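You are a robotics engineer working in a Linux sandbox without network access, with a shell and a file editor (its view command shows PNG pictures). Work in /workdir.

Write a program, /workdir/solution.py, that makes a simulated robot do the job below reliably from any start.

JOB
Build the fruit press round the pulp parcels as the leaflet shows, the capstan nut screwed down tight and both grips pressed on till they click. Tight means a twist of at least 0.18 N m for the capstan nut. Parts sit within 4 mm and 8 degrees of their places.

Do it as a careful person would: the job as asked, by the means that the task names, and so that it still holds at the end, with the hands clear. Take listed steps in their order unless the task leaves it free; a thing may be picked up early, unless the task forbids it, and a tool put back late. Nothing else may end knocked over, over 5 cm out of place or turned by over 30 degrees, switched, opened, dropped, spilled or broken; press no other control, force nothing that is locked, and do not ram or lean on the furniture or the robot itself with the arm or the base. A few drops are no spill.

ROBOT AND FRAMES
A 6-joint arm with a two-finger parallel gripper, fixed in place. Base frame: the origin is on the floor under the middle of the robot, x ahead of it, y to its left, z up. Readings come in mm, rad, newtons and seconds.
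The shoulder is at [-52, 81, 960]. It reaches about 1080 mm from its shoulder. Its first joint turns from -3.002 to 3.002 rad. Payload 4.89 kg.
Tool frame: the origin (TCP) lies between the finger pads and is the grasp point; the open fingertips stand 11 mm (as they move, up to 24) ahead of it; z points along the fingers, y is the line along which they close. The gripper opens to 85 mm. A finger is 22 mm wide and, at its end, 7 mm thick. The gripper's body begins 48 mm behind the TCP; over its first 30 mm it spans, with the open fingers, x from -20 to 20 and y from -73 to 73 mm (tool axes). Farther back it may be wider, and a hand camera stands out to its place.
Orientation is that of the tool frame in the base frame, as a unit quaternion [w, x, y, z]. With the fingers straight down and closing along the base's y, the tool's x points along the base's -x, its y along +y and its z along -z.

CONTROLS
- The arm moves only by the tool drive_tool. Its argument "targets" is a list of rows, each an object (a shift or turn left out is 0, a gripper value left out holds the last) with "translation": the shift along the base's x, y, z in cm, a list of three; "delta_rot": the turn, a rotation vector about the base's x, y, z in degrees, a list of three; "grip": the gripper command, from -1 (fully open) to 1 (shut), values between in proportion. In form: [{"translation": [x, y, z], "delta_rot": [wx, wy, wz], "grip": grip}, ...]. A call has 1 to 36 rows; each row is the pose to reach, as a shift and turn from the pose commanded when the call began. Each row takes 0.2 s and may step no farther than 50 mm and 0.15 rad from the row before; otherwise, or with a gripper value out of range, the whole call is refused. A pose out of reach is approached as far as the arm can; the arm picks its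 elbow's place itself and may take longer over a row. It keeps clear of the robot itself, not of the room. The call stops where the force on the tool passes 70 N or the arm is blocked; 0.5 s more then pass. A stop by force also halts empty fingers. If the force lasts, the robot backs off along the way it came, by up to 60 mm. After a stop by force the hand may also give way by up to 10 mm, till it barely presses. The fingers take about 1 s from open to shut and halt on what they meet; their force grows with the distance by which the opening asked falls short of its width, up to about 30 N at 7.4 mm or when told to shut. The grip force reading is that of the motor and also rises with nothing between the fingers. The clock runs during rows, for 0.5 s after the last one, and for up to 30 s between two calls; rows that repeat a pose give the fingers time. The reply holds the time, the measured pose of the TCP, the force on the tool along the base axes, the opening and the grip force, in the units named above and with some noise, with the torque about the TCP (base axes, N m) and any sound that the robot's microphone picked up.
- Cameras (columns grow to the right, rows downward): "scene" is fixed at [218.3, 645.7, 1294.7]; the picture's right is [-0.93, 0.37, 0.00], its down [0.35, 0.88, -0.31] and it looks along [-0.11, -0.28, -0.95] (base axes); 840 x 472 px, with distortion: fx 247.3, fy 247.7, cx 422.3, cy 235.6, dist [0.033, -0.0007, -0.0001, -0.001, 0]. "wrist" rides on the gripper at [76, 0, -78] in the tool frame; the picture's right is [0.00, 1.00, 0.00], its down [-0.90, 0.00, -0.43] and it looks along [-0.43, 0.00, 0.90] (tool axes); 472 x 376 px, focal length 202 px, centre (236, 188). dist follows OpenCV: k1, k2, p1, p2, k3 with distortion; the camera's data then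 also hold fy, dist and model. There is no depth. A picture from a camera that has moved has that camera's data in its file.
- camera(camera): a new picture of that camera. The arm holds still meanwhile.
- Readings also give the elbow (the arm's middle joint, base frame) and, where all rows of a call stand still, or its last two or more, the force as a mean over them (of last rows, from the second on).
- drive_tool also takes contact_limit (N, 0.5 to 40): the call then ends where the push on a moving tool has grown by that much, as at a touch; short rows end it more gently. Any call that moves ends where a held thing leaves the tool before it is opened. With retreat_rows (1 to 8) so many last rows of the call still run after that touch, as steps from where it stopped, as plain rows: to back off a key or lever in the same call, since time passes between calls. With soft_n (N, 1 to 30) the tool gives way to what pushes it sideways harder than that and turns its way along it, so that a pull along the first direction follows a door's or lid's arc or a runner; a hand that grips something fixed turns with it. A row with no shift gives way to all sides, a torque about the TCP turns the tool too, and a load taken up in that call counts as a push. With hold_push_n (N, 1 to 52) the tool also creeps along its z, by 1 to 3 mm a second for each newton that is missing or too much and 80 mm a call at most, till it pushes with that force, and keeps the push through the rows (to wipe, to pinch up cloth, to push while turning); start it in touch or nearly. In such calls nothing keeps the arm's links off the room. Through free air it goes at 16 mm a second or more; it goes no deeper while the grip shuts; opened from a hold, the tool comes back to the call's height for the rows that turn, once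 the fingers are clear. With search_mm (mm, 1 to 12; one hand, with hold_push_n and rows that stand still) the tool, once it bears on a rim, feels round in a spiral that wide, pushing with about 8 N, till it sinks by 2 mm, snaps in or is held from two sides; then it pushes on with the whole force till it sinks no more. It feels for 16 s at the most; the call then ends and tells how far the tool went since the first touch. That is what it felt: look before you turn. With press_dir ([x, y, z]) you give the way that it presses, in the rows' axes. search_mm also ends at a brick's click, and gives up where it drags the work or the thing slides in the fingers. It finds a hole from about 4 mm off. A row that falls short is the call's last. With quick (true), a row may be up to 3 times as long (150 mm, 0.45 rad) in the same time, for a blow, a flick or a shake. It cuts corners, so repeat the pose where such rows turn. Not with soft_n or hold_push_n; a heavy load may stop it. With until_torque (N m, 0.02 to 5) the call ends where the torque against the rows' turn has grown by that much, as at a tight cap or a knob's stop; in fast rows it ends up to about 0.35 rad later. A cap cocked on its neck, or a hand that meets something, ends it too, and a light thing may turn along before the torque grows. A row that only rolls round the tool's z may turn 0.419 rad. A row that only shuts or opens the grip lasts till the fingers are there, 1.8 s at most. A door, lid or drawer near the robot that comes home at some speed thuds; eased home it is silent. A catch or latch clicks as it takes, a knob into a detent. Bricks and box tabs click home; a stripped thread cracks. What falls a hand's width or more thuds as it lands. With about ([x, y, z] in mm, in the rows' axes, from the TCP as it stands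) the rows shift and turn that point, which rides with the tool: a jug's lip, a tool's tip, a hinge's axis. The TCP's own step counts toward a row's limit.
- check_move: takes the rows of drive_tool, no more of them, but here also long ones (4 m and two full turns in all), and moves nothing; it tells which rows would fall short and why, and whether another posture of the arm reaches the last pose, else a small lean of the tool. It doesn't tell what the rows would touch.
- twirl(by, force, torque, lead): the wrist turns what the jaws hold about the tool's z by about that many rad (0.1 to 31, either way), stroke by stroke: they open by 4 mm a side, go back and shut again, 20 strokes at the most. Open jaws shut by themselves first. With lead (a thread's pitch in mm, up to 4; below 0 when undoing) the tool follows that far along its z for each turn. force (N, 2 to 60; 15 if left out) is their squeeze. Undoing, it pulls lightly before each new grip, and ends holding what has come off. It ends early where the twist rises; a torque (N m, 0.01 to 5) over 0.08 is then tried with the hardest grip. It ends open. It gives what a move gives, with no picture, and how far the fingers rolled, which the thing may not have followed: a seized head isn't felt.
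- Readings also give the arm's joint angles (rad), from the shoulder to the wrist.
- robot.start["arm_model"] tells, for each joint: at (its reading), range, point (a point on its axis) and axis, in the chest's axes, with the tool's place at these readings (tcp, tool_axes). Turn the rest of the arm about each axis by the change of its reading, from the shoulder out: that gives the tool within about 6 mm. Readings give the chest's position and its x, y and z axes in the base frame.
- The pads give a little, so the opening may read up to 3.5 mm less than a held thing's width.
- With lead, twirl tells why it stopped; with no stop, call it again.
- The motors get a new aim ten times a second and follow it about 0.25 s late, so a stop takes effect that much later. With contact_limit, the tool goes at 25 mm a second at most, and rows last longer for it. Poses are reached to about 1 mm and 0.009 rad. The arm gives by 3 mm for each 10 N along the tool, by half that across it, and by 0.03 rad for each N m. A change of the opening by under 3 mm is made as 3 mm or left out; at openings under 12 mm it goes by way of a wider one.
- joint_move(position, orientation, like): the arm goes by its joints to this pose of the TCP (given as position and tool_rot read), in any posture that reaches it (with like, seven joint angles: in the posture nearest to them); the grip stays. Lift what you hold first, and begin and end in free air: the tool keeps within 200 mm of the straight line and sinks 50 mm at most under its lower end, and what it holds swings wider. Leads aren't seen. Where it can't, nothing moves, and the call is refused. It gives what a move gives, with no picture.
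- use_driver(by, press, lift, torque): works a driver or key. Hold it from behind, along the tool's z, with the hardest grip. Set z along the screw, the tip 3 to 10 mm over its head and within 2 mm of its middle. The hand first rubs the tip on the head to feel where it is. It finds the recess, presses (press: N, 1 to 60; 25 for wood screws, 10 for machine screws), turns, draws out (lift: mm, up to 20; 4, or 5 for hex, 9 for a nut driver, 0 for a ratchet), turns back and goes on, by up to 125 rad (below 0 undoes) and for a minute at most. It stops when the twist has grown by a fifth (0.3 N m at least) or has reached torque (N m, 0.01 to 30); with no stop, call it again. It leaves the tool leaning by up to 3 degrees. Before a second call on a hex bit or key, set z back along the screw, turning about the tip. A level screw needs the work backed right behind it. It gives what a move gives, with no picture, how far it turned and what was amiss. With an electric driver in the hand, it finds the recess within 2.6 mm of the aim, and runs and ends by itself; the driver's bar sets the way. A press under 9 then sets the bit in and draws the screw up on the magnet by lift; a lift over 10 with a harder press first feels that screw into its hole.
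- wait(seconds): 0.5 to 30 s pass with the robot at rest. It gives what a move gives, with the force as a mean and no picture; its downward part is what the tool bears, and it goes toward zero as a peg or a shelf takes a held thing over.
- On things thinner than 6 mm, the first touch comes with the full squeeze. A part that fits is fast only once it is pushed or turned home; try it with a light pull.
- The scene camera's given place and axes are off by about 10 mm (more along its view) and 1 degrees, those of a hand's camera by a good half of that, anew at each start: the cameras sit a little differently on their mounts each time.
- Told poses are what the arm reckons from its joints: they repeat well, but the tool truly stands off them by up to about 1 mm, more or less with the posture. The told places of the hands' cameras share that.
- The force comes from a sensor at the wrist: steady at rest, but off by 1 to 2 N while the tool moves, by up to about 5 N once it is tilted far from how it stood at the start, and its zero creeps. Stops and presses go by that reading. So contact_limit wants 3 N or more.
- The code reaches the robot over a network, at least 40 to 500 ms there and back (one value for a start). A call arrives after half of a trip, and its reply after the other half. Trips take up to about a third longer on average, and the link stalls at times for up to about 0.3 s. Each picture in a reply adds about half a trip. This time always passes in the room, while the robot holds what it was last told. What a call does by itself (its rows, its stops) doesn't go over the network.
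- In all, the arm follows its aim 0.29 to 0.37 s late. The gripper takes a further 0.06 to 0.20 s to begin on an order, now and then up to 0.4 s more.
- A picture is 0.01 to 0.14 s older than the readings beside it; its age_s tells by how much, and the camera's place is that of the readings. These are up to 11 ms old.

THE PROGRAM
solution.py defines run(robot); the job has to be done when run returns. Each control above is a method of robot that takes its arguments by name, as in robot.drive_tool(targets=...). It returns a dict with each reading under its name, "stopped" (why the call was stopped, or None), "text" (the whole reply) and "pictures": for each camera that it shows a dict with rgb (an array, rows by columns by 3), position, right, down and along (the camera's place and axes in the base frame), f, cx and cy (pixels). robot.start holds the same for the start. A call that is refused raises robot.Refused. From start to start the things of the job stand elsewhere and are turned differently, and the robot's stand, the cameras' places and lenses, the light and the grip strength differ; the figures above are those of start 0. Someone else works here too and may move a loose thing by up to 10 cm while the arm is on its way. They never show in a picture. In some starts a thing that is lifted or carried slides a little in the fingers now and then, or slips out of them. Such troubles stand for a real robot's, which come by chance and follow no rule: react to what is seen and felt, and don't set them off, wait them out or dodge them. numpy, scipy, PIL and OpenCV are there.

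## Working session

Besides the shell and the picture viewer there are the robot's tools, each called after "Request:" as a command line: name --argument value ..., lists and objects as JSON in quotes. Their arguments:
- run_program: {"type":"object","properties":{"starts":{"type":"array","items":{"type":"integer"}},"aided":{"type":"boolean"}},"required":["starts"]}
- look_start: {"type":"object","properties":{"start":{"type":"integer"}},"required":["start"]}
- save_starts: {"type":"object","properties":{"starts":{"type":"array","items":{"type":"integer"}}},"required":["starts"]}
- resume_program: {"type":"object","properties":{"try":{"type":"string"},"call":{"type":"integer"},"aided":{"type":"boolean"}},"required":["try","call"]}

Start 0 reads:
clock: 0.0
position: [220.0, 451.2, 1027.3]
tool_rot: [0.0, 0.0, 1.0, 0.001]
wrist_force: [0.0, 0.0, 0.0]
ft_torque: [0.0, 0.0, 0.0]
opening: 85.0
grasp_force: 0.0
joint angles: [0.946, -0.037, 0.0, 1.906, 1.871, 1.571, 0.946]
elbow: [45.0, -8.0, 1384.9]
chest position: [0.0, 0.0, 960.1]
chest axes: [[1.0, 0.0, 0.0], [0.0, 1.0, 0.0], [0.0, 0.0, 1.0]]
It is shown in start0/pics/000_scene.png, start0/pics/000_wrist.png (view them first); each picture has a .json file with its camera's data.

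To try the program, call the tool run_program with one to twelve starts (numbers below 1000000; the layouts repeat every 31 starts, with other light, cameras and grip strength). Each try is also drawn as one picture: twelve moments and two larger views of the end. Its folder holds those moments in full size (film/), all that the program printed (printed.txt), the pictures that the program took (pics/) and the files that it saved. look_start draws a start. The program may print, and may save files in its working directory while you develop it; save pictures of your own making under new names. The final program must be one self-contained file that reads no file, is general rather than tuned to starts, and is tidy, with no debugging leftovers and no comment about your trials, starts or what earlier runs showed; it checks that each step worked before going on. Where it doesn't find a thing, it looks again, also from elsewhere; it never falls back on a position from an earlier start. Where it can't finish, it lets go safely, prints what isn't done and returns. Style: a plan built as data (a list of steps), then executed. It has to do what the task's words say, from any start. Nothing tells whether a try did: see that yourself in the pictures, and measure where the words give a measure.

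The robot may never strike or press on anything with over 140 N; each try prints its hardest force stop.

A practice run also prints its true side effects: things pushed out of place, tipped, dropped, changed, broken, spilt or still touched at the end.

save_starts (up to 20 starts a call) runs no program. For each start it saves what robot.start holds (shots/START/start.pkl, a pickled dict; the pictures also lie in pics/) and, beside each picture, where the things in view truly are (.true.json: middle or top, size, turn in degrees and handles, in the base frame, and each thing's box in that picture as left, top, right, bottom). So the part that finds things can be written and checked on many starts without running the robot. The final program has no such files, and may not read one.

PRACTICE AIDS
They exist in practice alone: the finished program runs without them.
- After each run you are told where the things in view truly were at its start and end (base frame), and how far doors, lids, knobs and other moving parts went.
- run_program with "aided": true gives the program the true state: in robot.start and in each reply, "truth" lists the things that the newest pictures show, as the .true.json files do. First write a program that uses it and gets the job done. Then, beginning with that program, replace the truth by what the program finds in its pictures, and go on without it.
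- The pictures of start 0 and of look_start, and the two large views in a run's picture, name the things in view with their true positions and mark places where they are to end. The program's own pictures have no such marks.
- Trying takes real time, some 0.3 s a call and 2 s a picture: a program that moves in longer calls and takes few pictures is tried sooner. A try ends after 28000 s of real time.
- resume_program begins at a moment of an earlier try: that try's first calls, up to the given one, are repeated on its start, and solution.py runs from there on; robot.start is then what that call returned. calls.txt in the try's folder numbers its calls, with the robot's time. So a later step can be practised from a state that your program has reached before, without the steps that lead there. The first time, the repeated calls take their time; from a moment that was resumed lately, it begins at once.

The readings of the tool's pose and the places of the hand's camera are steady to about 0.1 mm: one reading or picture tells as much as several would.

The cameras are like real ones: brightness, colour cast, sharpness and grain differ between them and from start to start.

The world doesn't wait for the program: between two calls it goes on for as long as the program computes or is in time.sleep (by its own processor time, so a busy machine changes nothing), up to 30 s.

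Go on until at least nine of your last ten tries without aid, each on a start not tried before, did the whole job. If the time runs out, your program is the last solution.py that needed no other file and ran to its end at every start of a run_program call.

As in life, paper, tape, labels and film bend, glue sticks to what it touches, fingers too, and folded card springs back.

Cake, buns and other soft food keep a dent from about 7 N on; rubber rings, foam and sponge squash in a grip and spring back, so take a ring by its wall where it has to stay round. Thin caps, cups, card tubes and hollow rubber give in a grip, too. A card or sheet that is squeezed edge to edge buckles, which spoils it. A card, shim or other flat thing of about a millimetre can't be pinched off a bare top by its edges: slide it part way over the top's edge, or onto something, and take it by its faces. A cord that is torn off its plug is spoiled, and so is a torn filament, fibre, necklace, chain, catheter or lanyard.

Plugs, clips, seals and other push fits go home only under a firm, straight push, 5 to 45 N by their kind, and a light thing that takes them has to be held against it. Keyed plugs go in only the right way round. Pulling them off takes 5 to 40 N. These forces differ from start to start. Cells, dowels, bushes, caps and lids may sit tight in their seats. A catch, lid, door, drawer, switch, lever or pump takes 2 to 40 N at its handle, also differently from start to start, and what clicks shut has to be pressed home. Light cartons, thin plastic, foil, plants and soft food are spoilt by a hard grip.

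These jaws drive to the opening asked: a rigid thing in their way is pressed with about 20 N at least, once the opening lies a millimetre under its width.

```bash
cd /workdir; ls -laR . | head -60; cat start0/pics/*.json; nproc; free -g; python3 -c "import numpy, scipy, cv2, PIL; print(numpy.__version__, scipy.__version__, cv2.__version__, PIL.__version__)"
```

```text
.:
total 16
drwxr-xr-x  4 agent agent 4096 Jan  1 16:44 .
drwxr-xr-x 22 root  root  4096 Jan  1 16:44 ..
drwxr-xr-x  2 agent agent 4096 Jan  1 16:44 pics
drwxr-xr-x  3 agent agent 4096 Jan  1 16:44 start0

./pics:
total 8
drwxr-xr-x 2 agent agent 4096 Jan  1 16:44 .
drwxr-xr-x 4 agent agent 4096 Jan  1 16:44 ..

./start0:
total 12
drwxr-xr-x 3 agent agent 4096 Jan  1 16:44 .
drwxr-xr-x 4 agent agent 4096 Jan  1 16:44 ..
drwxr-xr-x 2 agent agent 4096 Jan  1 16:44 pics

./start0/pics:
total 904
drwxr-xr-x 2 agent agent   4096 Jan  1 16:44 .
drwxr-xr-x 3 agent agent   4096 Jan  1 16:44 ..
-rw-r--r-- 1 agent agent    274 Jan  1  1970 000_scene.json
-rw-r--r-- 1 agent agent 614789 Jan  1  1970 000_scene.png
-rw-r--r-- 1 agent agent    190 Jan  1  1970 000_wrist.json
-rw-r--r-- 1 agent agent 286896 Jan  1  1970 000_wrist.png
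{"position": [218.3, 645.7, 1294.7], "right": [-0.9282, 0.3722, 0.0], "down": [0.3544, 0.8838, -0.3054], "along": [-0.1137, -0.2835, -0.9522], "f": 247.3, "cx": 422.3, "cy": 235.6, "fy": 247.7, "dist": [0.033, -0.0007, -0.0001, -0.001, 0], "model": "radial", "age_s": 0.039}{"position": [143.8, 450.7, 1105.6], "right": [-0.0004, 1.0, 0.0006], "down": [0.9027, 0.0, 0.4301], "along": [0.4301, 0.0006, -0.9027], "f": 201.5, "cx": 236.0, "cy": 188.0, "age_s": 0.052}2
               total        used        free      shared  buff/cache   available
Mem:               3           0           3           0           0           3
Swap:              0           0           0
2.3.5 1.16.1 4.12.0 12.3.0
```

View /workdir/start0/pics/000_scene.png

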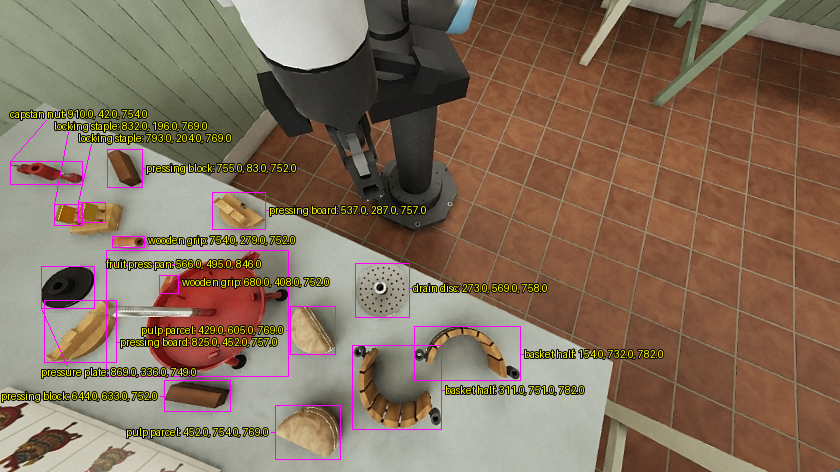

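View /workdir/start0/pics/000_wrist.png

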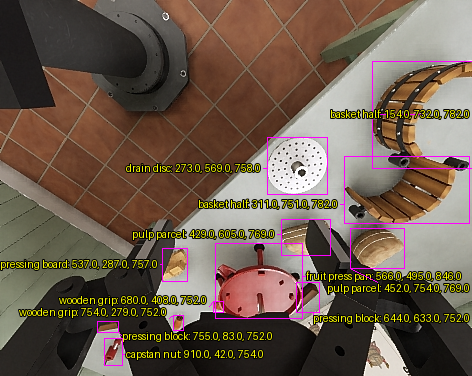

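Request:
save_starts --starts '[0,1,2,3,4,5,6,7,8,9,10,11,12,13,14,15,16,17,18,19]'

```text
shots/0: start.pkl, pics/000_scene.true.json, pics/000_wrist.true.json
shots/1: start.pkl, pics/000_scene.true.json, pics/000_wrist.true.json
shots/2: start.pkl, pics/000_scene.true.json, pics/000_wrist.true.json
shots/3: start.pkl, pics/000_scene.true.json, pics/000_wrist.true.json
shots/4: start.pkl, pics/000_scene.true.json, pics/000_wrist.true.json
shots/5: start.pkl, pics/000_scene.true.json, pics/000_wrist.true.json
shots/6: start.pkl, pics/000_scene.true.json, pics/000_wrist.true.json
shots/7: start.pkl, pics/000_scene.true.json, pics/000_wrist.true.json
shots/8: start.pkl, pics/000_scene.true.json, pics/000_wrist.true.json
shots/9: start.pkl, pics/000_scene.true.json, pics/000_wrist.true.json
shots/10: start.pkl, pics/000_scene.true.json, pics/000_wrist.true.json
shots/11: start.pkl, pics/000_scene.true.json, pics/000_wrist.true.json
shots/12: start.pkl, pics/000_scene.true.json, pics/000_wrist.true.json
shots/13: start.pkl, pics/000_scene.true.json, pics/000_wrist.true.json
shots/14: start.pkl, pics/000_scene.true.json, pics/000_wrist.true.json
shots/15: start.pkl, pics/000_scene.true.json, pics/000_wrist.true.json
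shots/16: start.pkl, pics/000_scene.true.json, pics/000_wrist.true.json
shots/17: start.pkl, pics/000_scene.true.json, pics/000_wrist.true.json
shots/18: start.pkl, pics/000_scene.true.json, pics/000_wrist.true.json
shots/19: start.pkl, pics/000_scene.true.json, pics/000_wrist.true.json
```

Request:
look_start --start 1

```text
clock: 0.0
position: [555.3, -55.1, 1087.1]
tool_rot: [0.0, 0.0, 1.0, 0.0]
wrist_force: [0.0, 0.0, 0.0]
ft_torque: [0.0, 0.0, 0.0]
opening: 85.2
grasp_force: 0.1
joint angles: [-0.382, -0.019, 0.0, 1.733, 1.714, 1.571, -0.382]
elbow: [54.9, 9.9, 1385.2]
chest position: [0.1, -0.1, 960.0]
chest axes: [[1.0, -0.0004, 0.0], [0.0004, 1.0, 0.0], [0.0, 0.0, 1.0]]
pictures: runs/002_start1/pics/000_scene.png, runs/002_start1/pics/000_wrist.png
```

```bash
cd /workdir; ls -R shots/0 runs; cat shots/0/pics/000_scene.true.json; echo; python3 -c "
import pickle
d=pickle.load(open('shots/0/start.pkl','rb'))
for k,v in d.items():
    if k=='pictures':
        for c,p in v.items(): print(c,{a:(b.shape if a=='rgb' else b) for a,b in p.items()})
    else: print(k,v)
"
```

```text
runs:
002_start1

runs/002_start1:
pics

runs/002_start1/pics:
000_scene.json
000_scene.png
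000_wrist.json
000_wrist.png

shots/0:
pics
start.pkl

shots/0/pics:
000_scene.json
000_scene.png
000_scene.true.json
000_wrist.json
000_wrist.png
000_wrist.true.json
{"time_s": 0.0, "things": [{"name": "fruit press pan", "centre": [566.0, 495.0, 846.0], "size": [196.0, 226.0, 212.0], "yaw": -45.0, "tilt": 0, "foot_top_z": [740.0, 952.0], "box": [106, 250, 288, 376]}, {"name": "drain disc", "centre": [273.0, 569.0, 758.0], "size": [117.0, 111.0, 36.0], "yaw": -111.0, "tilt": 0, "foot_top_z": [740.0, 776.0], "box": [355, 263, 409, 317]}, {"name": "pulp parcel", "centre": [429.0, 605.0, 769.0], "size": [102.0, 42.0, 58.0], "yaw": -71.0, "tilt": 0, "foot_top_z": [740.0, 798.0], "box": [290, 306, 335, 354]}, {"name": "basket half", "centre": [154.0, 732.0, 782.0], "size": [183.0, 66.0, 85.0], "yaw": 150.0, "tilt": 0, "foot_top_z": [740.0, 825.0], "box": [414, 326, 520, 380]}, {"name": "locking staple", "centre": [793.0, 204.0, 769.0], "size": [8.0, 36.0, 50.0], "yaw": -11.0, "tilt": 0, "foot_top_z": [744.0, 794.0], "box": [78, 202, 105, 222]}, {"name": "pressing board", "centre": [537.0, 287.0, 757.0], "size": [115.0, 56.0, 35.0], "yaw": -56.0, "tilt": 0, "foot_top_z": [740.0, 775.0], "box": [212, 192, 265, 229]}, {"name": "pressing block", "centre": [644.0, 633.0, 752.0], "size": [24.0, 92.0, 24.0], "yaw": -121.0, "tilt": 0, "foot_top_z": [740.0, 764.0], "box": [164, 380, 230, 411]}, {"name": "pulp parcel", "centre": [452.0, 754.0, 769.0], "size": [102.0, 42.0, 58.0], "yaw": 139.0, "tilt": 0, "foot_top_z": [740.0, 798.0], "box": [275, 405, 340, 459]}, {"name": "basket half", "centre": [311.0, 751.0, 782.0], "size": [183.0, 66.0, 85.0], "yaw": -57.0, "tilt": 0, "foot_top_z": [740.0, 825.0], "box": [352, 345, 441, 429]}, {"name": "locking staple", "centre": [832.0, 196.0, 769.0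], "size": [8.0, 36.0, 50.0], "yaw": -11.0, "tilt": 0, "foot_top_z": [744.0, 794.0], "box": [54, 204, 82, 225]}, {"name": "pressing board", "centre": [825.0, 452.0, 757.0], "size": [115.0, 56.0, 35.0], "yaw": 43.0, "tilt": 0, "foot_top_z": [740.0, 775.0], "box": [44, 300, 116, 362]}, {"name": "pressing block", "centre": [755.0, 83.0, 752.0], "size": [24.0, 92.0, 24.0], "yaw": -165.0, "tilt": 0, "foot_top_z": [740.0, 764.0], "box": [107, 149, 142, 187]}, {"name": "pressure plate", "centre": [869.0, 336.0, 749.0], "size": [84.0, 80.0, 18.0], "yaw": 69.0, "tilt": 0, "foot_top_z": [740.0, 758.0], "box": [41, 266, 94, 308]}, {"name": "capstan nut", "centre": [910.0, 42.0, 754.0], "size": [132.0, 29.0, 28.0], "yaw": 149.0, "tilt": 0, "foot_top_z": [740.0, 768.0], "box": [10, 161, 82, 184]}, {"name": "wooden grip", "centre": [754.0, 279.0, 752.0], "size": [24.0, 24.0, 42.0], "yaw": 161.0, "tilt": 86, "foot_top_z": [738.0, 765.0], "box": [112, 236, 144, 247]}, {"name": "wooden grip", "centre": [680.0, 408.0, 752.0], "size": [24.0, 24.0, 42.0], "yaw": -105.0, "tilt": 86, "foot_top_z": [738.0, 765.0], "box": [159, 275, 178, 293]}]}
stopped None
text clock: 0.0
position: [220.0, 451.2, 1027.3]
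tool_rot: [0.0, 0.0, 1.0, 0.001]
wrist_force: [0.0, 0.0, 0.0]
ft_torque: [0.0, 0.0, 0.0]
opening: 85.0
grasp_force: 0.0
joint angles: [0.946, -0.037, 0.0, 1.906, 1.871, 1.571, 0.946]
elbow: [45.0, -8.0, 1384.9]
chest position: [0.0, 0.0, 960.1]
chest axes: [[1.0, 0.0, 0.0], [0.0, 1.0, 0.0], [0.0, 0.0, 1.0]]
clock 0.0
position [220.0, 451.2, 1027.3]
tool_rot [0.0, 0.0, 1.0, 0.001]
wrist_force [0.0, 0.0, 0.0]
ft_torque [0.0, 0.0, 0.0]
opening 85.0
grasp_force 0.0
joint angles [0.946, -0.037, 0.0, 1.906, 1.871, 1.571, 0.946]
elbow [45.0, -8.0, 1384.9]
chest position [0.0, 0.0, 960.1]
chest axes [[1.0, 0.0, 0.0], [0.0, 1.0, 0.0], [0.0, 0.0, 1.0]]
scene {'position': array([ 218.3,  645.7, 1294.7]), 'right': array([-0.9282,  0.3722,  0.    ]), 'down': array([ 0.3544,  0.8838, -0.3054]), 'along': array([-0.1137, -0.2835, -0.9522]), 'f': 247.3, 'cx': 422.3, 'cy': 235.6, 'fy': 247.7, 'dist': array([ 0.033 , -0.0007, -0.0001, -0.001 ,  0.    ]), 'model': 'radial', 'age_s': 0.039, 'rgb': (472, 840, 3)}
wrist {'position': array([ 143.8,  450.7, 1105.6]), 'right': array([-4.e-04,  1.e+00,  6.e-04]), 'down': array([0.9027, 0.    , 0.4301]), 'along': array([ 4.301e-01,  6.000e-04, -9.027e-01]), 'f': 201.5, 'cx': 236.0, 'cy': 188.0, 'age_s': 0.052, 'rgb': (376, 472, 3)}
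arm_model {'at': [0.94614, -0.03613, 0.0, 1.90607, 1.87152, 1.5708, 0.94579], 'range': [[-2.96706, 2.96706], [-1.65806, 1.95477], [0.0, 0.0], [0.03491, 2.86234], [-1.15192, 4.76475], [-2.96706, 2.96706], [-3.05433, 3.05433]], 'point': [[60.0, 0.0, 0.0], [-51.9, 80.7, 0.0], [-51.9, 80.7, 0.0], [45.4, -8.3, 424.7], [264.4, 295.5, 309.2], [161.4, 369.8, 309.2], [219.9, 451.0, 209.3]], 'axis': [[0.0, 0.0, 1.0], [-0.8112, 0.5847, 0.0], [0.0, 0.0, 0.0], [-0.8112, 0.5847, 0.0], [0.8112, -0.5847, 0.0], [-0.5847, -0.8112, -0.0014], [0.0008, 0.0012, -1.0]], 'slides': [False, False, False, False, False, False, False], 'tcp': [220.0, 451.2, 67.3], 'tool_axes': [[-1.0, -0.0004, -0.0008], [-0.0004, 1.0, 0.0012], [0.0008, 0.0012, -1.0]]}
```

View /workdir/runs/002_start1/pics/000_scene.png

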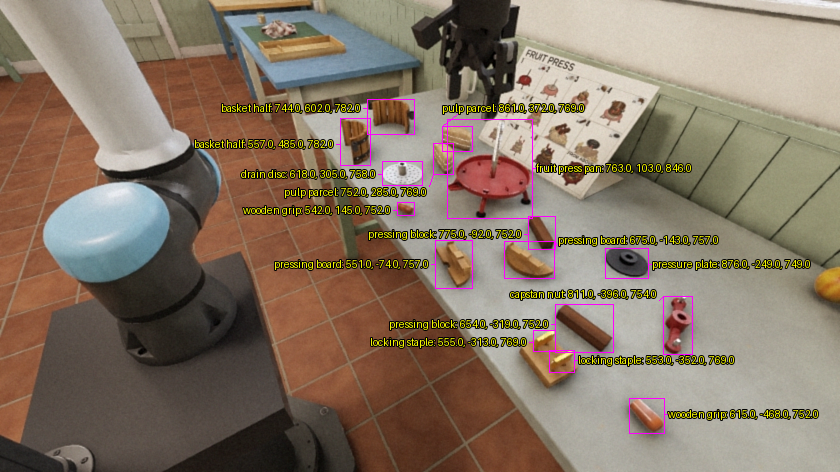

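```bash
cd /workdir; mkdir -p v; python3 -c "
import cv2,numpy as np
for k in range(0,20,6):
    ims=[cv2.imread(f'shots/{i}/pics/000_scene.png') for i in range(k,min(20,k+6))]
    print([i.shape for i in ims])
    ims=[cv2.resize(i,(840,472)) for i in ims]
    while len(ims)<6: ims.append(np.zeros_like(ims[0]))
    cv2.imwrite(f'v/sc{k}.png',np.vstack([np.hstack(ims[j:j+2]) for j in (0,2,4)]))
"; python3 -c "
import pickle,json
for i in range(20):
    d=pickle.load(open(f'shots/{i}/start.pkl','rb'))
    t=json.load(open(f'shots/{i}/pics/000_scene.true.json'))['things']
    p=[x for x in t if x['name']=='fruit press pan']
    s=d['pictures']['scene'];w=d['pictures']['wrist']
    print(i,d['position'],d['tool_rot'],d['chest position'],len(t),p[0]['centre'],p[0]['yaw'],p[0]['foot_top_z'],s['position'],s['f'],s['rgb'].shape,w['f'],w['rgb'].shape,w.get('dist'), w['position']-d['position'])
"
```

```text
[(472, 840, 3), (472, 840, 3), (472, 840, 3), (472, 840, 3), (472, 840, 3), (472, 840, 3)]
[(472, 840, 3), (472, 840, 3), (472, 840, 3), (472, 840, 3), (472, 840, 3), (472, 840, 3)]
[(472, 840, 3), (472, 840, 3), (472, 840, 3), (472, 840, 3), (472, 840, 3), (472, 840, 3)]
[(472, 840, 3), (472, 840, 3)]
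0 [220.0, 451.2, 1027.3] [0.0, 0.0, 1.0, 0.001] [0.0, 0.0, 960.1] 16 [566.0, 495.0, 846.0] -45.0 [740.0, 952.0] [ 218.3  645.7 1294.7] 247.3 (472, 840, 3) 201.5 (376, 472, 3) None [-76.2  -0.5  78.3]
1 [555.3, -55.1, 1087.1] [0.0, 0.0, 1.0, 0.0] [0.1, -0.1, 960.0] 16 [763.0, 103.0, 846.0] -96.0 [740.0, 952.0] [ 225.8 -490.4 1298.9] 346.7 (472, 840, 3) 201.5 (376, 472, 3) None [-77.5  -0.6  79.9]
2 [416.2, -286.7, 1054.2] [0.0, 0.0, 1.0, 0.0] [0.2, -0.0, 960.1] 16 [701.0, 162.0, 846.0] -103.0 [740.0, 952.0] [ 402.8  492.5 1456.2] 247.3 (472, 840, 3) 201.5 (376, 472, 3) None [-76.5   0.1  80.1]
3 [122.3, -547.2, 1098.6] [0.0, 0.0, 1.0, 0.0] [-0.0, 0.1, 960.2] 16 [672.0, -460.0, 846.0] -135.0 [740.0, 952.0] [ 221.8 -642.8 1455.9] 281.2 (472, 840, 3) 201.5 (376, 472, 3) None [-76.4   0.1  80.1]
4 [393.1, 288.2, 1068.9] [-0.002, -0.001, 1.0, 0.0] [0.0, -0.0, 960.2] 16 [563.0, 409.0, 846.0] -42.0 [740.0, 952.0] [ 400.2  645.3 1454.7] 312.5 (472, 840, 3) 201.5 (376, 472, 3) None [-77.3   0.1  80.7]
5 [291.3, -492.0, 1109.1] [0.0, 0.001, 1.0, 0.0] [0.0, 0.2, 960.0] 16 [622.0, -348.0, 846.0] -41.0 [740.0, 952.0] [ 399.1 -643.6 1455.4] 247.3 (472, 840, 3) 201.5 (376, 472, 3) None [-77.5   0.   80.2]
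6 [71.7, -555.8, 1107.0] [0.0, 0.0, 1.0, 0.0] [-0.1, -0.0, 960.0] 16 [641.0, -373.0, 846.0] -141.0 [740.0, 952.0] [ 221.8 -642.8 1455.9] 319.3 (472, 840, 3) 201.5 (376, 472, 3) None [-76.6   0.4  79.9]
7 [559.7, 25.2, 1036.0] [-0.001, -0.001, 1.0, 0.001] [-0.0, -0.1, 960.1] 16 [755.0, -283.0, 846.0] 40.0 [740.0, 952.0] [  62.3 -500.1 1300.2] 291.6 (472, 840, 3) 201.5 (376, 472, 3) None [-76.5  -0.9  80.1]
8 [445.4, 177.1, 1060.9] [0.001, 0.002, 1.0, 0.001] [-0.2, -0.1, 960.1] 16 [495.0, 636.0, 846.0] -45.0 [740.0, 952.0] [ 396.8  647.5 1454.5] 253.3 (472, 840, 3) 201.5 (376, 472, 3) None [-76.7   0.2  79.8]
9 [440.9, -144.8, 1038.5] [0.0, 0.0, 1.0, 0.0] [0.2, -0.1, 960.0] 16 [624.0, 45.0, 846.0] -178.0 [740.0, 952.0] [ 231.5  498.2 1459.4] 251.0 (472, 840, 3) 201.5 (376, 472, 3) None [-77.4  -0.2  79.9]
10 [591.1, -171.8, 1098.8] [0.0, 0.0, 1.0, 0.0] [0.1, -0.0, 960.1] 16 [689.0, 243.0, 846.0] 179.0 [740.0, 952.0] [  56.3 -486.8 1305.3] 277.8 (472, 840, 3) 201.5 (376, 472, 3) None [-77.3   0.7  80.2]
11 [382.2, -304.4, 1083.8] [0.0, 0.0, 1.0, 0.0] [0.1, -0.0, 960.0] 16 [850.0, 100.0, 846.0] -90.0 [740.0, 952.0] [ 400.8  492.4 1456. ] 247.3 (472, 840, 3) 201.5 (376, 472, 3) None [-76.8   0.4  79.8]
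12 [439.1, -350.7, 1110.1] [0.0, 0.0, 1.0, 0.0] [0.0, -0.0, 960.1] 16 [704.0, 96.0, 846.0] -95.0 [740.0, 952.0] [ 221.6  490.4 1456.9] 247.3 (472, 840, 3) 201.5 (376, 472, 3) None [-77.5   0.   80. ]
13 [544.2, 291.7, 1071.7] [0.0, 0.0, 1.0, 0.0] [-0.2, -0.0, 959.9] 16 [697.0, 81.0, 846.0] 97.0 [740.0, 952.0] [ 225.8  641.5 1298. ] 287.0 (472, 840, 3) 201.5 (376, 472, 3) None [-77.5  -0.7  80. ]
14 [417.2, 401.3, 1120.4] [0.0, 0.001, 1.0, 0.0] [0.1, 0.0, 960.0] 16 [791.0, 193.0, 846.0] -85.0 [740.0, 952.0] [ 399.8  641.4 1296.6] 247.3 (472, 840, 3) 201.5 (376, 472, 3) None [-77.6   0.7  80.1]
15 [547.7, 119.7, 1072.3] [0.0, 0.0, 1.0, 0.0] [-0.1, -0.1, 959.9] 16 [828.0, 99.0, 846.0] -92.0 [740.0, 952.0] [ 227.7 -490.9 1299.8] 370.8 (472, 840, 3) 201.5 (376, 472, 3) None [-76.6  -0.1  79.8]
16 [607.2, 32.3, 1058.5] [0.0, 0.0, 1.0, 0.0] [-0.0, 0.2, 960.1] 16 [700.0, 150.0, 846.0] -90.0 [740.0, 952.0] [ 406.5 -639.8 1300. ] 388.0 (472, 840, 3) 201.5 (376, 472, 3) None [-76.5  -0.7  80.1]
17 [398.5, -345.3, 1113.2] [0.0, 0.0, 1.0, 0.0] [0.1, 0.2, 959.9] 16 [650.0, -150.0, 846.0] -90.0 [740.0, 952.0] [ 404.7  490.9 1457.9] 285.9 (472, 840, 3) 201.5 (376, 472, 3) None [-77.5   0.   80.2]
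18 [385.0, -252.8, 1092.4] [0.001, 0.0, 1.0, -0.001] [0.0, 0.1, 959.9] 16 [716.0, 91.0, 846.0] -89.0 [740.0, 952.0] [ 401.5 -492.  1456.3] 372.1 (472, 840, 3) 201.5 (376, 472, 3) None [-76.7   0.4  80. ]
19 [135.0, -544.2, 1121.1] [0.0, 0.0, 1.0, -0.001] [0.0, 0.2, 960.0] 16 [518.0, -616.0, 846.0] 40.0 [740.0, 952.0] [ 221.4 -645.5 1454.7] 270.4 (472, 840, 3) 201.5 (376, 472, 3) None [-76.8  -0.1  80. ]
```

View /workdir/v/sc0.png

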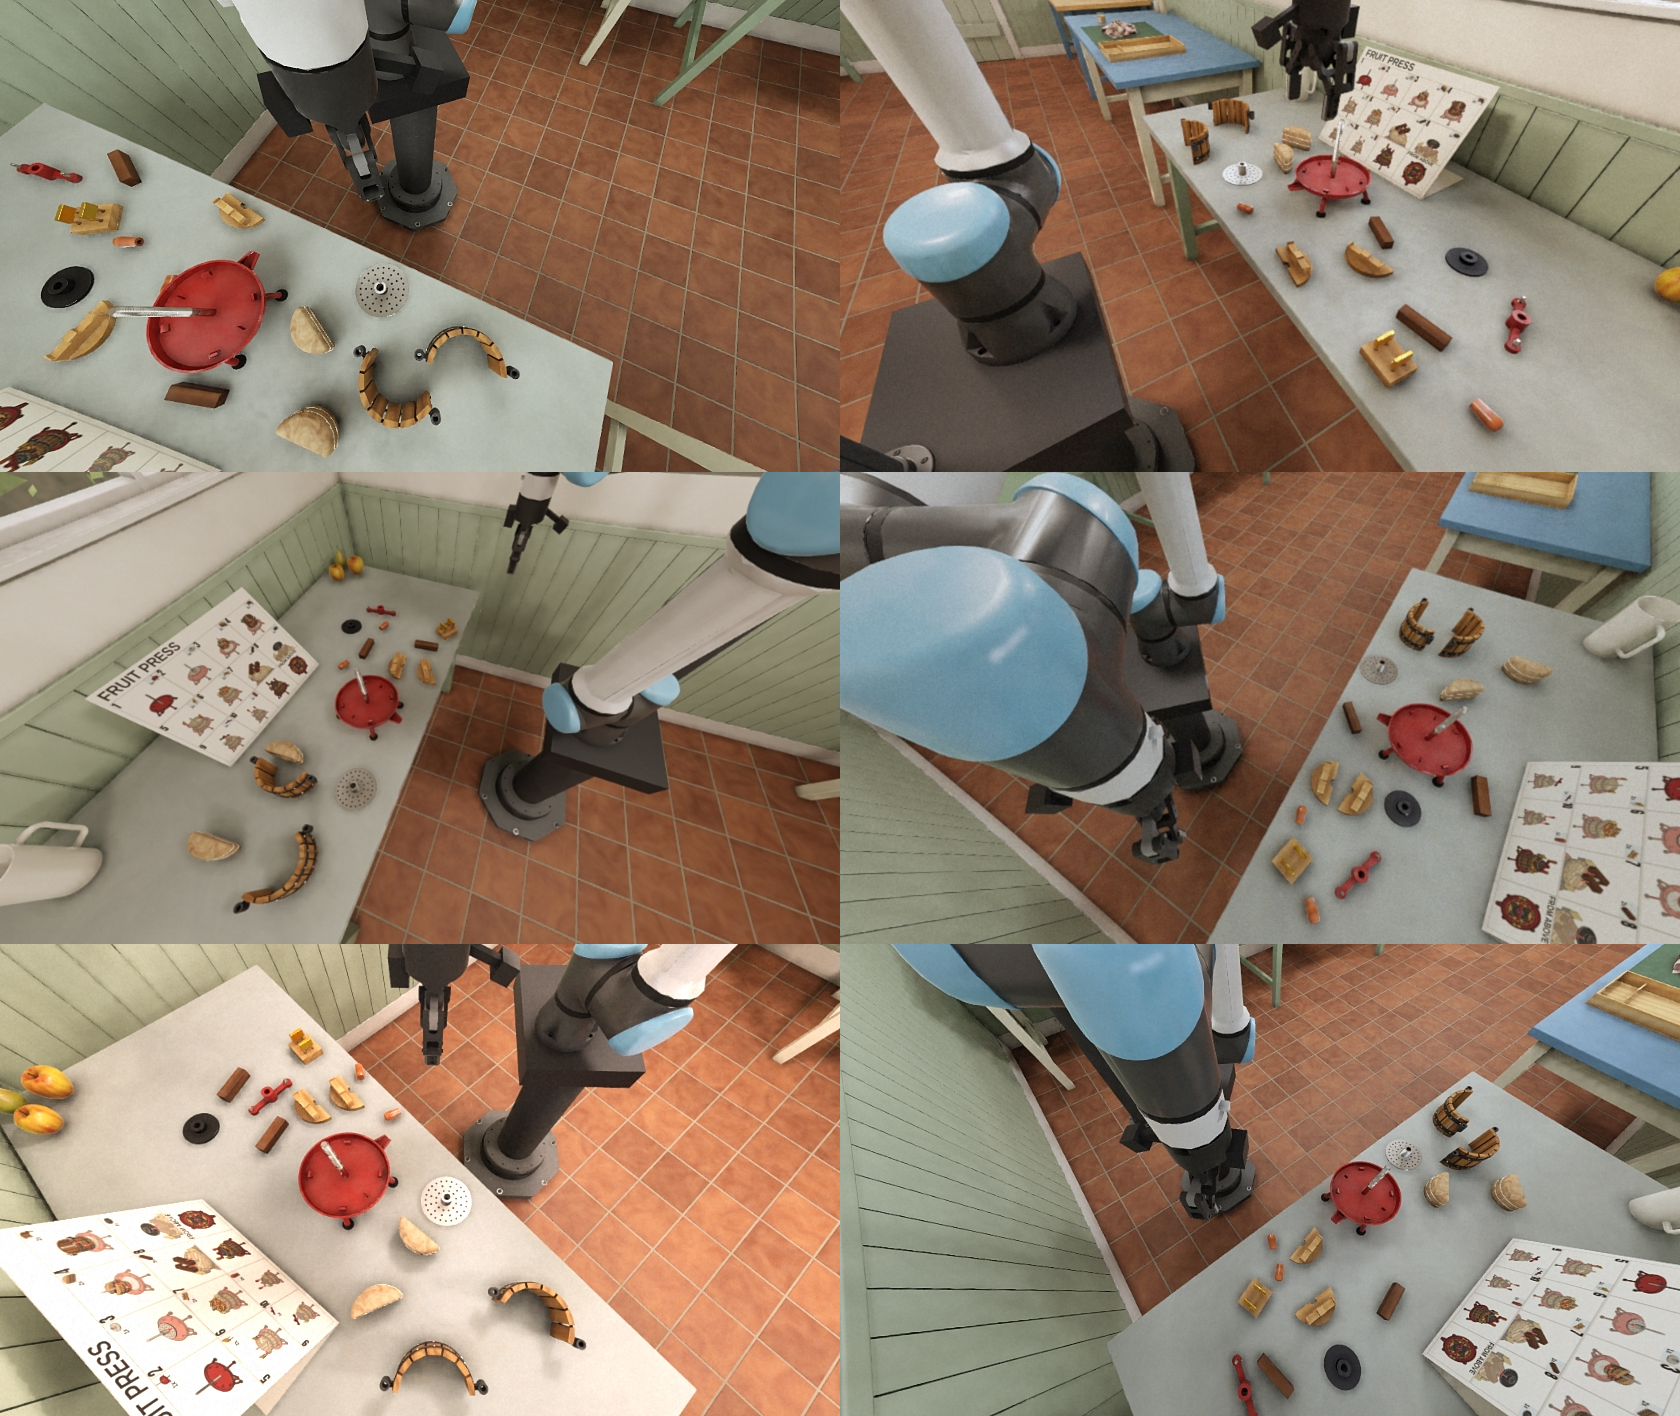

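View /workdir/v/sc6.png

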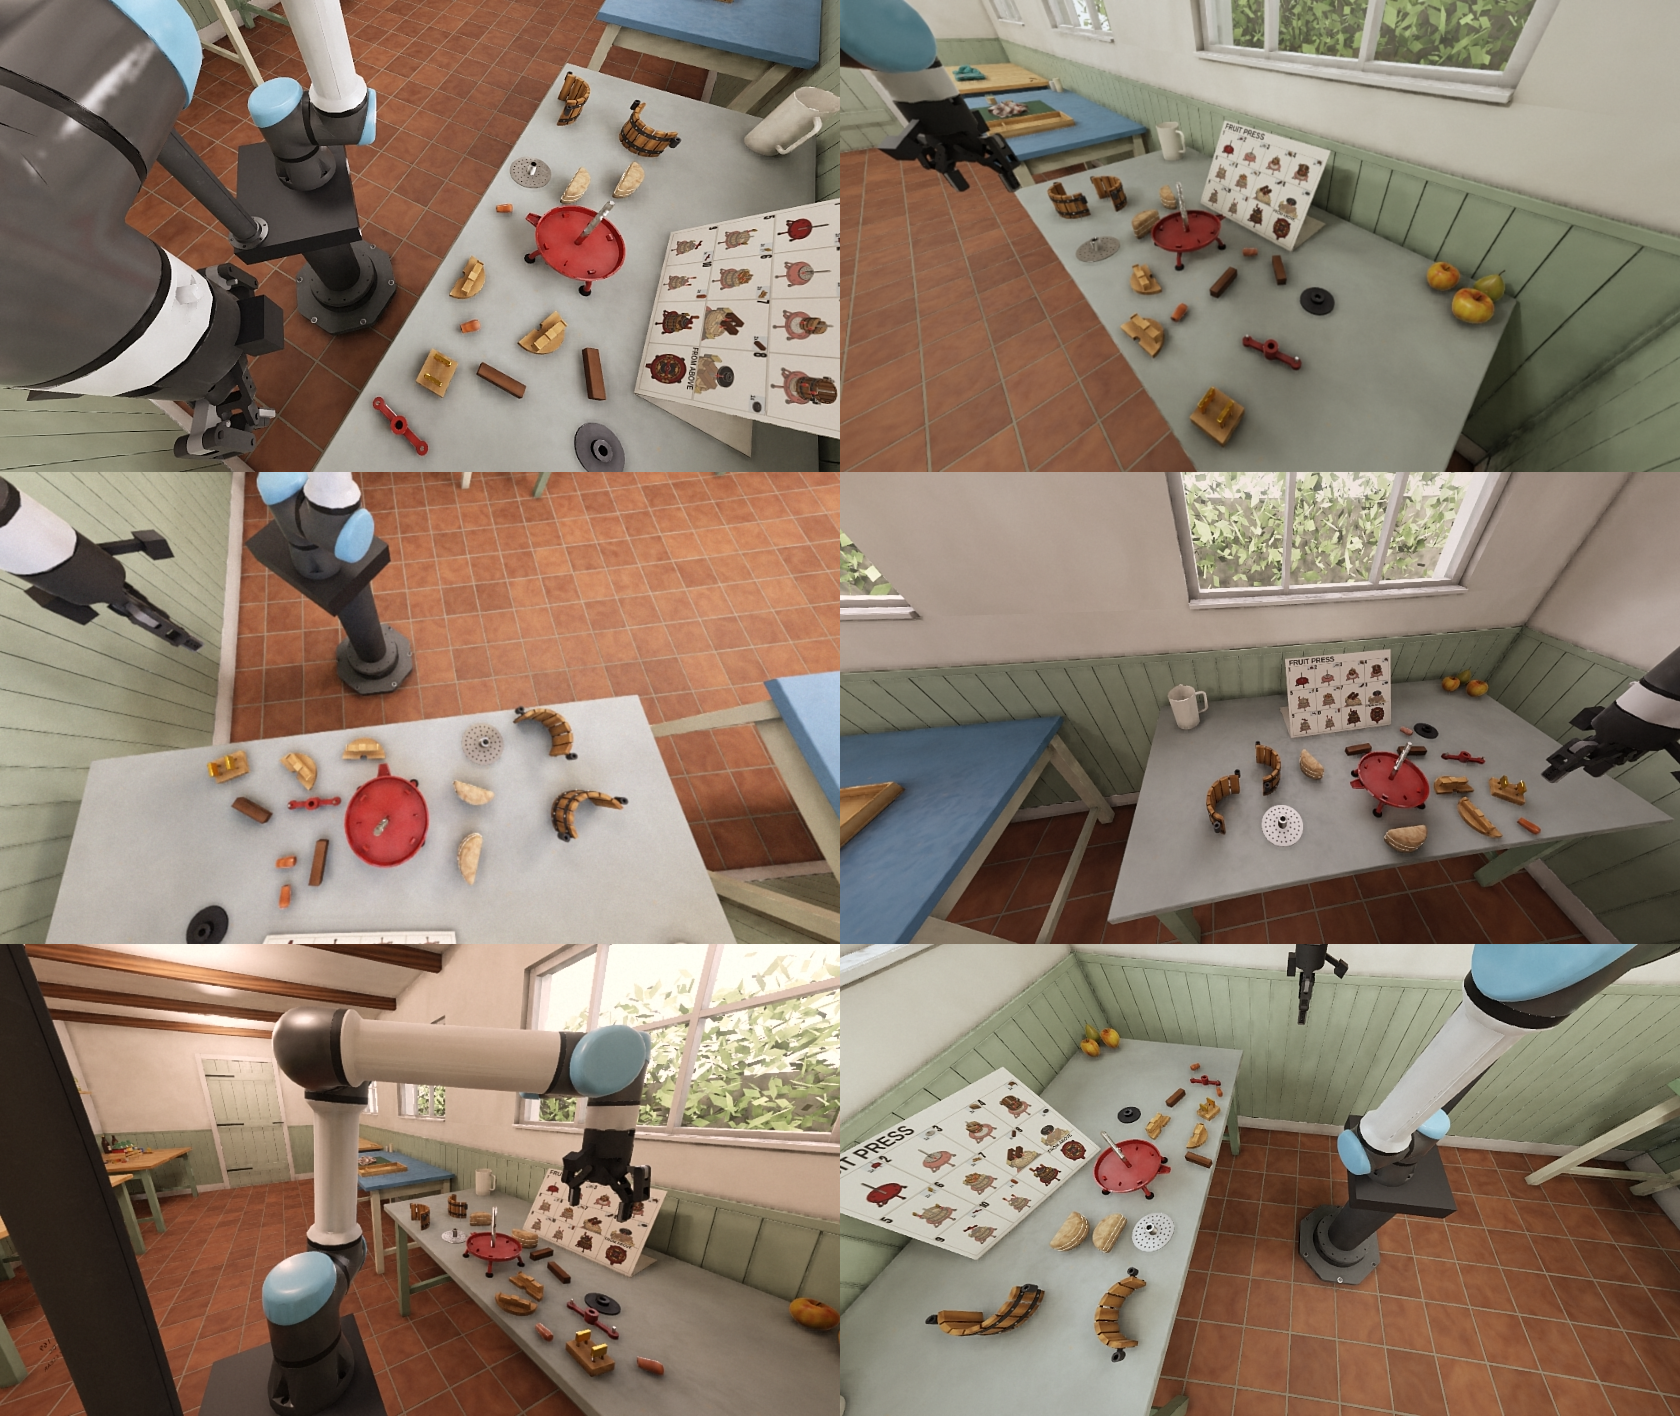

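Request:
save_starts --starts '[20,21,22,23,24,25,26,27,28,29,30,31,32,33,62]'

```text
shots/20: start.pkl, pics/000_scene.true.json, pics/000_wrist.true.json
shots/21: start.pkl, pics/000_scene.true.json, pics/000_wrist.true.json
shots/22: start.pkl, pics/000_scene.true.json, pics/000_wrist.true.json
shots/23: start.pkl, pics/000_scene.true.json, pics/000_wrist.true.json
shots/24: start.pkl, pics/000_scene.true.json, pics/000_wrist.true.json
shots/25: start.pkl, pics/000_scene.true.json, pics/000_wrist.true.json
shots/26: start.pkl, pics/000_scene.true.json, pics/000_wrist.true.json
shots/27: start.pkl, pics/000_scene.true.json, pics/000_wrist.true.json
shots/28: start.pkl, pics/000_scene.true.json, pics/000_wrist.true.json
shots/29: start.pkl, pics/000_scene.true.json, pics/000_wrist.true.json
shots/30: start.pkl, pics/000_scene.true.json, pics/000_wrist.true.json
shots/31: start.pkl, pics/000_scene.true.json, pics/000_wrist.true.json
shots/32: start.pkl, pics/000_scene.true.json, pics/000_wrist.true.json
shots/33: start.pkl, pics/000_scene.true.json, pics/000_wrist.true.json
shots/62: start.pkl, pics/000_scene.true.json, pics/000_wrist.true.json
```

```bash
cd /workdir; cat > v/lay.py <<'E'
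import pickle,json,numpy as np,collections
sz=collections.defaultdict(set)
for i in list(range(34))+[62]:
    t=json.load(open(f'shots/{i}/pics/000_scene.true.json'))['things']
    p=[x for x in t if x['name']=='fruit press pan'][0]
    P=np.array([x['centre'] for x in t])
    r=np.hypot(P[:,0]-60,P[:,1])
    a=np.degrees(np.arctan2(P[:,1],P[:,0]-60))
    for x in t: sz[x['name']].add((tuple(x['size']),x['tilt'],tuple(x['foot_top_z'])))
    D=np.linalg.norm(P[:,None,:2]-P[None,:,:2],axis=2)+np.eye(len(P))*1e4
    print(i,len(t),p['centre'],p['yaw'],'r',r.min().round(),r.max().round(),'a',a.min().round(),a.max().round(), 'panr',np.hypot(p['centre'][0]-60,p['centre'][1]).round())
for k,v in sz.items(): print(k,v)
E
python3 v/lay.py
```

```text
0 16 [566.0, 495.0, 846.0] -45.0 r 557.0 889.0 a 3.0 83.0 panr 708.0
1 16 [763.0, 103.0, 846.0] -96.0 r 497.0 911.0 a -40.0 44.0 panr 711.0
2 16 [701.0, 162.0, 846.0] -103.0 r 543.0 1039.0 a -30.0 45.0 panr 661.0
3 16 [672.0, -460.0, 846.0] -135.0 r 596.0 1073.0 a -73.0 -7.0 panr 766.0
4 16 [563.0, 409.0, 846.0] -42.0 r 491.0 942.0 a 3.0 80.0 panr 648.0
5 16 [622.0, -348.0, 846.0] -41.0 r 601.0 1020.0 a -70.0 1.0 panr 661.0
6 16 [641.0, -373.0, 846.0] -141.0 r 519.0 954.0 a -80.0 6.0 panr 690.0
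7 16 [755.0, -283.0, 846.0] 40.0 r 452.0 941.0 a -65.0 12.0 panr 750.0
8 16 [495.0, 636.0, 846.0] -45.0 r 600.0 1010.0 a 20.0 89.0 panr 771.0
9 16 [624.0, 45.0, 846.0] -178.0 r 409.0 824.0 a -35.0 43.0 panr 566.0
10 16 [689.0, 243.0, 846.0] 179.0 r 523.0 1004.0 a -22.0 50.0 panr 674.0
11 16 [850.0, 100.0, 846.0] -90.0 r 615.0 1080.0 a -32.0 36.0 panr 796.0
12 16 [704.0, 96.0, 846.0] -95.0 r 512.0 946.0 a -36.0 45.0 panr 651.0
13 16 [697.0, 81.0, 846.0] 97.0 r 439.0 887.0 a -44.0 47.0 panr 642.0
14 16 [791.0, 193.0, 846.0] -85.0 r 563.0 1062.0 a -31.0 44.0 panr 756.0
15 16 [828.0, 99.0, 846.0] -92.0 r 602.0 1054.0 a -34.0 40.0 panr 774.0
16 16 [700.0, 150.0, 846.0] -90.0 r 520.0 931.0 a -35.0 53.0 panr 657.0
17 16 [650.0, -150.0, 846.0] -90.0 r 464.0 944.0 a -58.0 28.0 panr 609.0
18 16 [716.0, 91.0, 846.0] -89.0 r 490.0 920.0 a -38.0 44.0 panr 662.0
19 16 [518.0, -616.0, 846.0] 40.0 r 561.0 882.0 a -86.0 -13.0 panr 768.0
20 16 [830.0, -30.0, 846.0] -3.0 r 554.0 949.0 a -39.0 29.0 panr 771.0
21 16 [431.0, 649.0, 846.0] -48.0 r 501.0 970.0 a 18.0 91.0 panr 748.0
22 16 [827.0, 62.0, 846.0] -175.0 r 522.0 995.0 a -37.0 37.0 panr 770.0
23 16 [527.0, 542.0, 846.0] 38.0 r 498.0 886.0 a 6.0 85.0 panr 715.0
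24 16 [548.0, 681.0, 846.0] -34.0 r 598.0 989.0 a 18.0 87.0 panr 838.0
25 16 [539.0, 602.0, 846.0] -44.0 r 612.0 993.0 a 19.0 85.0 panr 769.0
26 16 [752.0, 124.0, 846.0] -91.0 r 538.0 1000.0 a -29.0 47.0 panr 703.0
27 16 [460.0, 601.0, 846.0] -45.0 r 529.0 913.0 a 15.0 86.0 panr 722.0
28 16 [815.0, -8.0, 846.0] 7.0 r 592.0 984.0 a -38.0 35.0 panr 755.0
29 16 [424.0, 566.0, 846.0] -45.0 r 540.0 936.0 a 8.0 92.0 panr 673.0
30 16 [463.0, 598.0, 846.0] -51.0 r 506.0 938.0 a 18.0 92.0 panr 721.0
31 16 [566.0, 495.0, 846.0] -45.0 r 557.0 889.0 a 3.0 83.0 panr 708.0
32 16 [763.0, 103.0, 846.0] -96.0 r 497.0 911.0 a -40.0 44.0 panr 711.0
33 16 [701.0, 161.0, 846.0] -103.0 r 543.0 1039.0 a -30.0 45.0 panr 661.0
62 16 [566.0, 495.0, 846.0] -45.0 r 557.0 889.0 a 3.0 83.0 panr 708.0
fruit press pan {((196.0, 226.0, 212.0), 0, (740.0, 952.0))}
drain disc {((117.0, 111.0, 36.0), 0, (740.0, 776.0))}
pulp parcel {((102.0, 42.0, 58.0), 0, (740.0, 798.0))}
basket half {((183.0, 66.0, 85.0), 0, (740.0, 825.0))}
locking staple {((8.0, 36.0, 50.0), 0, (744.0, 794.0))}
pressing board {((115.0, 56.0, 35.0), 0, (740.0, 775.0))}
pressing block {((24.0, 92.0, 24.0), 0, (740.0, 764.0))}
pressure plate {((84.0, 80.0, 18.0), 0, (740.0, 758.0))}
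capstan nut {((132.0, 29.0, 28.0), 0, (740.0, 768.0))}
wooden grip {((24.0, 24.0, 42.0), 86, (738.0, 765.0))}
```

```bash
cd /workdir; mkdir -p src; cat > src/base.py <<'E'
import numpy as np, cv2, pickle, time
from scipy.spatial.transform import Rotation as Rot

def quat_R(q):
    return Rot.from_quat([q[1], q[2], q[3], q[0]]).as_matrix()
def Rz(a):
    c, s = np.cos(a), np.sin(a)
    return np.array([[c, -s, 0], [s, c, 0], [0, 0, 1.]])
def Ry(a):
    c, s = np.cos(a), np.sin(a)
    return np.array([[c, 0, s], [0, 1, 0], [-s, 0, c]])
def Rx(a):
    c, s = np.cos(a), np.sin(a)
    return np.array([[1, 0, 0], [0, c, -s], [0, s, c]])
DOWN = np.diag([-1., 1, -1])
def down(yaw, tilt=0.):
    return Rz(yaw) @ Ry(-tilt) @ DOWN
CAM = np.array([76., 0, -78])
class Arm:
    def __init__(s, robot):
        s.r = robot; s.take(robot.start); s.n = 0; s.log=[]
    def take(s, d):
        s.d = d; s.p = np.array(d['position'], float); s.R = quat_R(d['tool_rot']); return d
    def move(s, p, R=None, grip=None, step=45., **kw):
        p = np.array(p, float); R = s.R if R is None else R
        while True:
            dp = p - s.p; dr = Rot.from_matrix(R @ s.R.T).as_rotvec()
            n = int(max(1, np.ceil(np.linalg.norm(dp) / step), np.ceil(np.linalg.norm(dr) / .14)))
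            rows = []
            for i in range(1, min(n, 36) + 1):
                row = dict(translation=list(dp * i / n / 10), delta_rot=list(np.degrees(dr) * i / n))
                if grip is not None: row['grip'] = grip
                rows.append(row)
            d = s.take(s.r.drive_tool(targets=rows, **kw))
            if d['stopped']: print('stopped', d['stopped'], s.p)
            if n <= 36 or d['stopped']: return d
    def shot(s, name, cam='wrist'):
        d = s.take(s.r.camera(camera=cam))
        pickle.dump(d, open(name + '.pkl', 'wb'))
        return d
E
cat > src/x1.py <<'E'
def run(robot):
    a = Arm(robot)
    T = robot.start['truth']; print(T[0])
    d=a.move([500,0,1150], down(0)); print(d['text'], d['pictures'].keys())
    a.shot('a0')
    d=a.move([650,0,1150], down(0,.6)); print(d['text'])
    a.shot('a1')
    d=a.move([650,100,1100], down(0,.6)); print(d['text'])
    d=a.shot('a2'); print(d['text'], d.keys())
E
cat src/base.py src/x1.py > solution.py
```

```text
(no output)
```

Request:
run_program --starts '[9]' --aided true

```text
start 9: the program crashed; ended at 2 s after 2 calls; force stops 0; side effects: none; picture: runs/004_start9/film.png
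truly, at the start (base frame, mm): fruit press pan middle [624.0, 45.0, 846.0], turned -178.0 degrees; drain disc middle [563.0, 380.0, 758.0], turned -90.0 degrees; pulp parcel middle [463.0, 71.0, 769.0], turned 89.0 degrees; basket half middle [637.0, 545.0, 782.0], turned -23.0 degrees; locking staple middle [572.0, -306.0, 769.0], turned -128.0 degrees; pressing board middle [500.0, -161.0, 757.0], turned 3.0 degrees; pressing block middle [747.0, -138.0, 752.0], turned 172.0 degrees; pulp parcel middle [728.0, 254.0, 769.0], turned 24.0 degrees; basket half middle [728.0, 387.0, 782.0], turned -179.0 degrees; locking staple middle [547.0, -337.0, 769.0], turned -128.0 degrees; pressing board middle [606.0, -174.0, 757.0], turned -94.0 degrees; pressing block middle [783.0, 48.0, 752.0], turned -176.0 degrees; pressure plate middle [841.0, -264.0, 749.0], turned -5.0 degrees; capstan nut middle [693.0, -295.0, 754.0], turned 72.0 degrees; wooden grip middle [457.0, -283.0, 752.0], turned 23.0 degrees; wooden grip middle [842.0, -180.0, 752.0], turned 32.0 degrees
truly, at the end (base frame, mm): fruit press pan middle [624.0, 45.0, 846.0], turned -178.0 degrees; drain disc middle [563.0, 380.0, 758.0], turned -90.0 degrees; pulp parcel middle [463.0, 71.0, 769.0], turned 89.0 degrees; basket half middle [637.0, 545.0, 782.0], turned -23.0 degrees; locking staple middle [572.0, -306.0, 769.0], turned -128.0 degrees; pressing board middle [500.0, -161.0, 757.0], turned 3.0 degrees; pressing block middle [747.0, -138.0, 752.0], turned 172.0 degrees; pulp parcel middle [728.0, 254.0, 769.0], turned 24.0 degrees; basket half middle [728.0, 387.0, 782.0], turned -179.0 degrees; locking staple middle [547.0, -337.0, 769.0], turned -128.0 degrees; pressing board middle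 [606.0, -174.0, 757.0], turned -94.0 degrees; pressing block middle [783.0, 48.0, 752.0], turned -176.0 degrees; pressure plate middle [841.0, -264.0, 749.0], turned -5.0 degrees; capstan nut middle [693.0, -295.0, 754.0], turned 72.0 degrees; wooden grip middle [457.0, -283.0, 752.0], turned 23.0 degrees; wooden grip middle [842.0, -180.0, 752.0], turned 32.0 degrees
{'name': 'fruit press pan', 'centre': [624.0, 45.0, 846.0], 'size': [196.0, 226.0, 212.0], 'yaw': -178.0, 'tilt': 0, 'foot_top_z': [740.0, 952.0]}
clock: 1.7
position: [500.0, 0.4, 1150.2]
tool_rot: [-0.001, 0.0, 1.0, -0.002]
wrist_force: [0.0, 0.6, -0.1]
ft_torque: [-0.1, -0.01, -0.01]
opening: 85.1
grasp_force: 0.1
joint angles: [-0.307, -0.171, 0.0, 1.707, 1.536, 1.574, -0.305]
elbow: [-6.9, 29.1, 1379.1]
joints allow a turn about the tool's z of: [3.316, -2.618]
chest position: [0.2, -0.1, 960.0]
chest axes: [[1.0, 0.0001, 0.0], [-0.0001, 1.0, 0.0], [0.0, 0.0, 1.0]] dict_keys([])
Traceback (most recent call last):
  File "solution.py", line 45, in run
    a.shot('a0')
    ~~~~~~^^^^^^
  File "solution.py", line 38, in shot
    d = s.take(s.r.camera(camera=cam))
  File "solution.py", line 23, in take
    s.d = d; s.p = np.array(d['position'], float); s.R = quat_R(d['tool_rot']); return d
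                            ~^^^^^^^^^^^^
KeyError: 'position'
```

```bash
cd /workdir; sed -i "s/d = s.take(s.r.camera(camera=cam))/d = dict(s.d); d.update(s.r.camera(camera=cam))/" src/base.py; cat > src/x1.py <<'E'
def run(robot):
    a = Arm(robot)
    d=a.move([500,0,1150], down(0))
    d=robot.camera(camera='wrist'); print(d.keys(), d['text'])
    a.shot('a0')
    d=a.move([650,0,1150], down(0,.6))
    a.shot('a1')
    d=a.move([650,100,1100], down(0,.6))
    d=a.shot('a2')
E
cat src/base.py src/x1.py > solution.py
```

```text
(no output)
```

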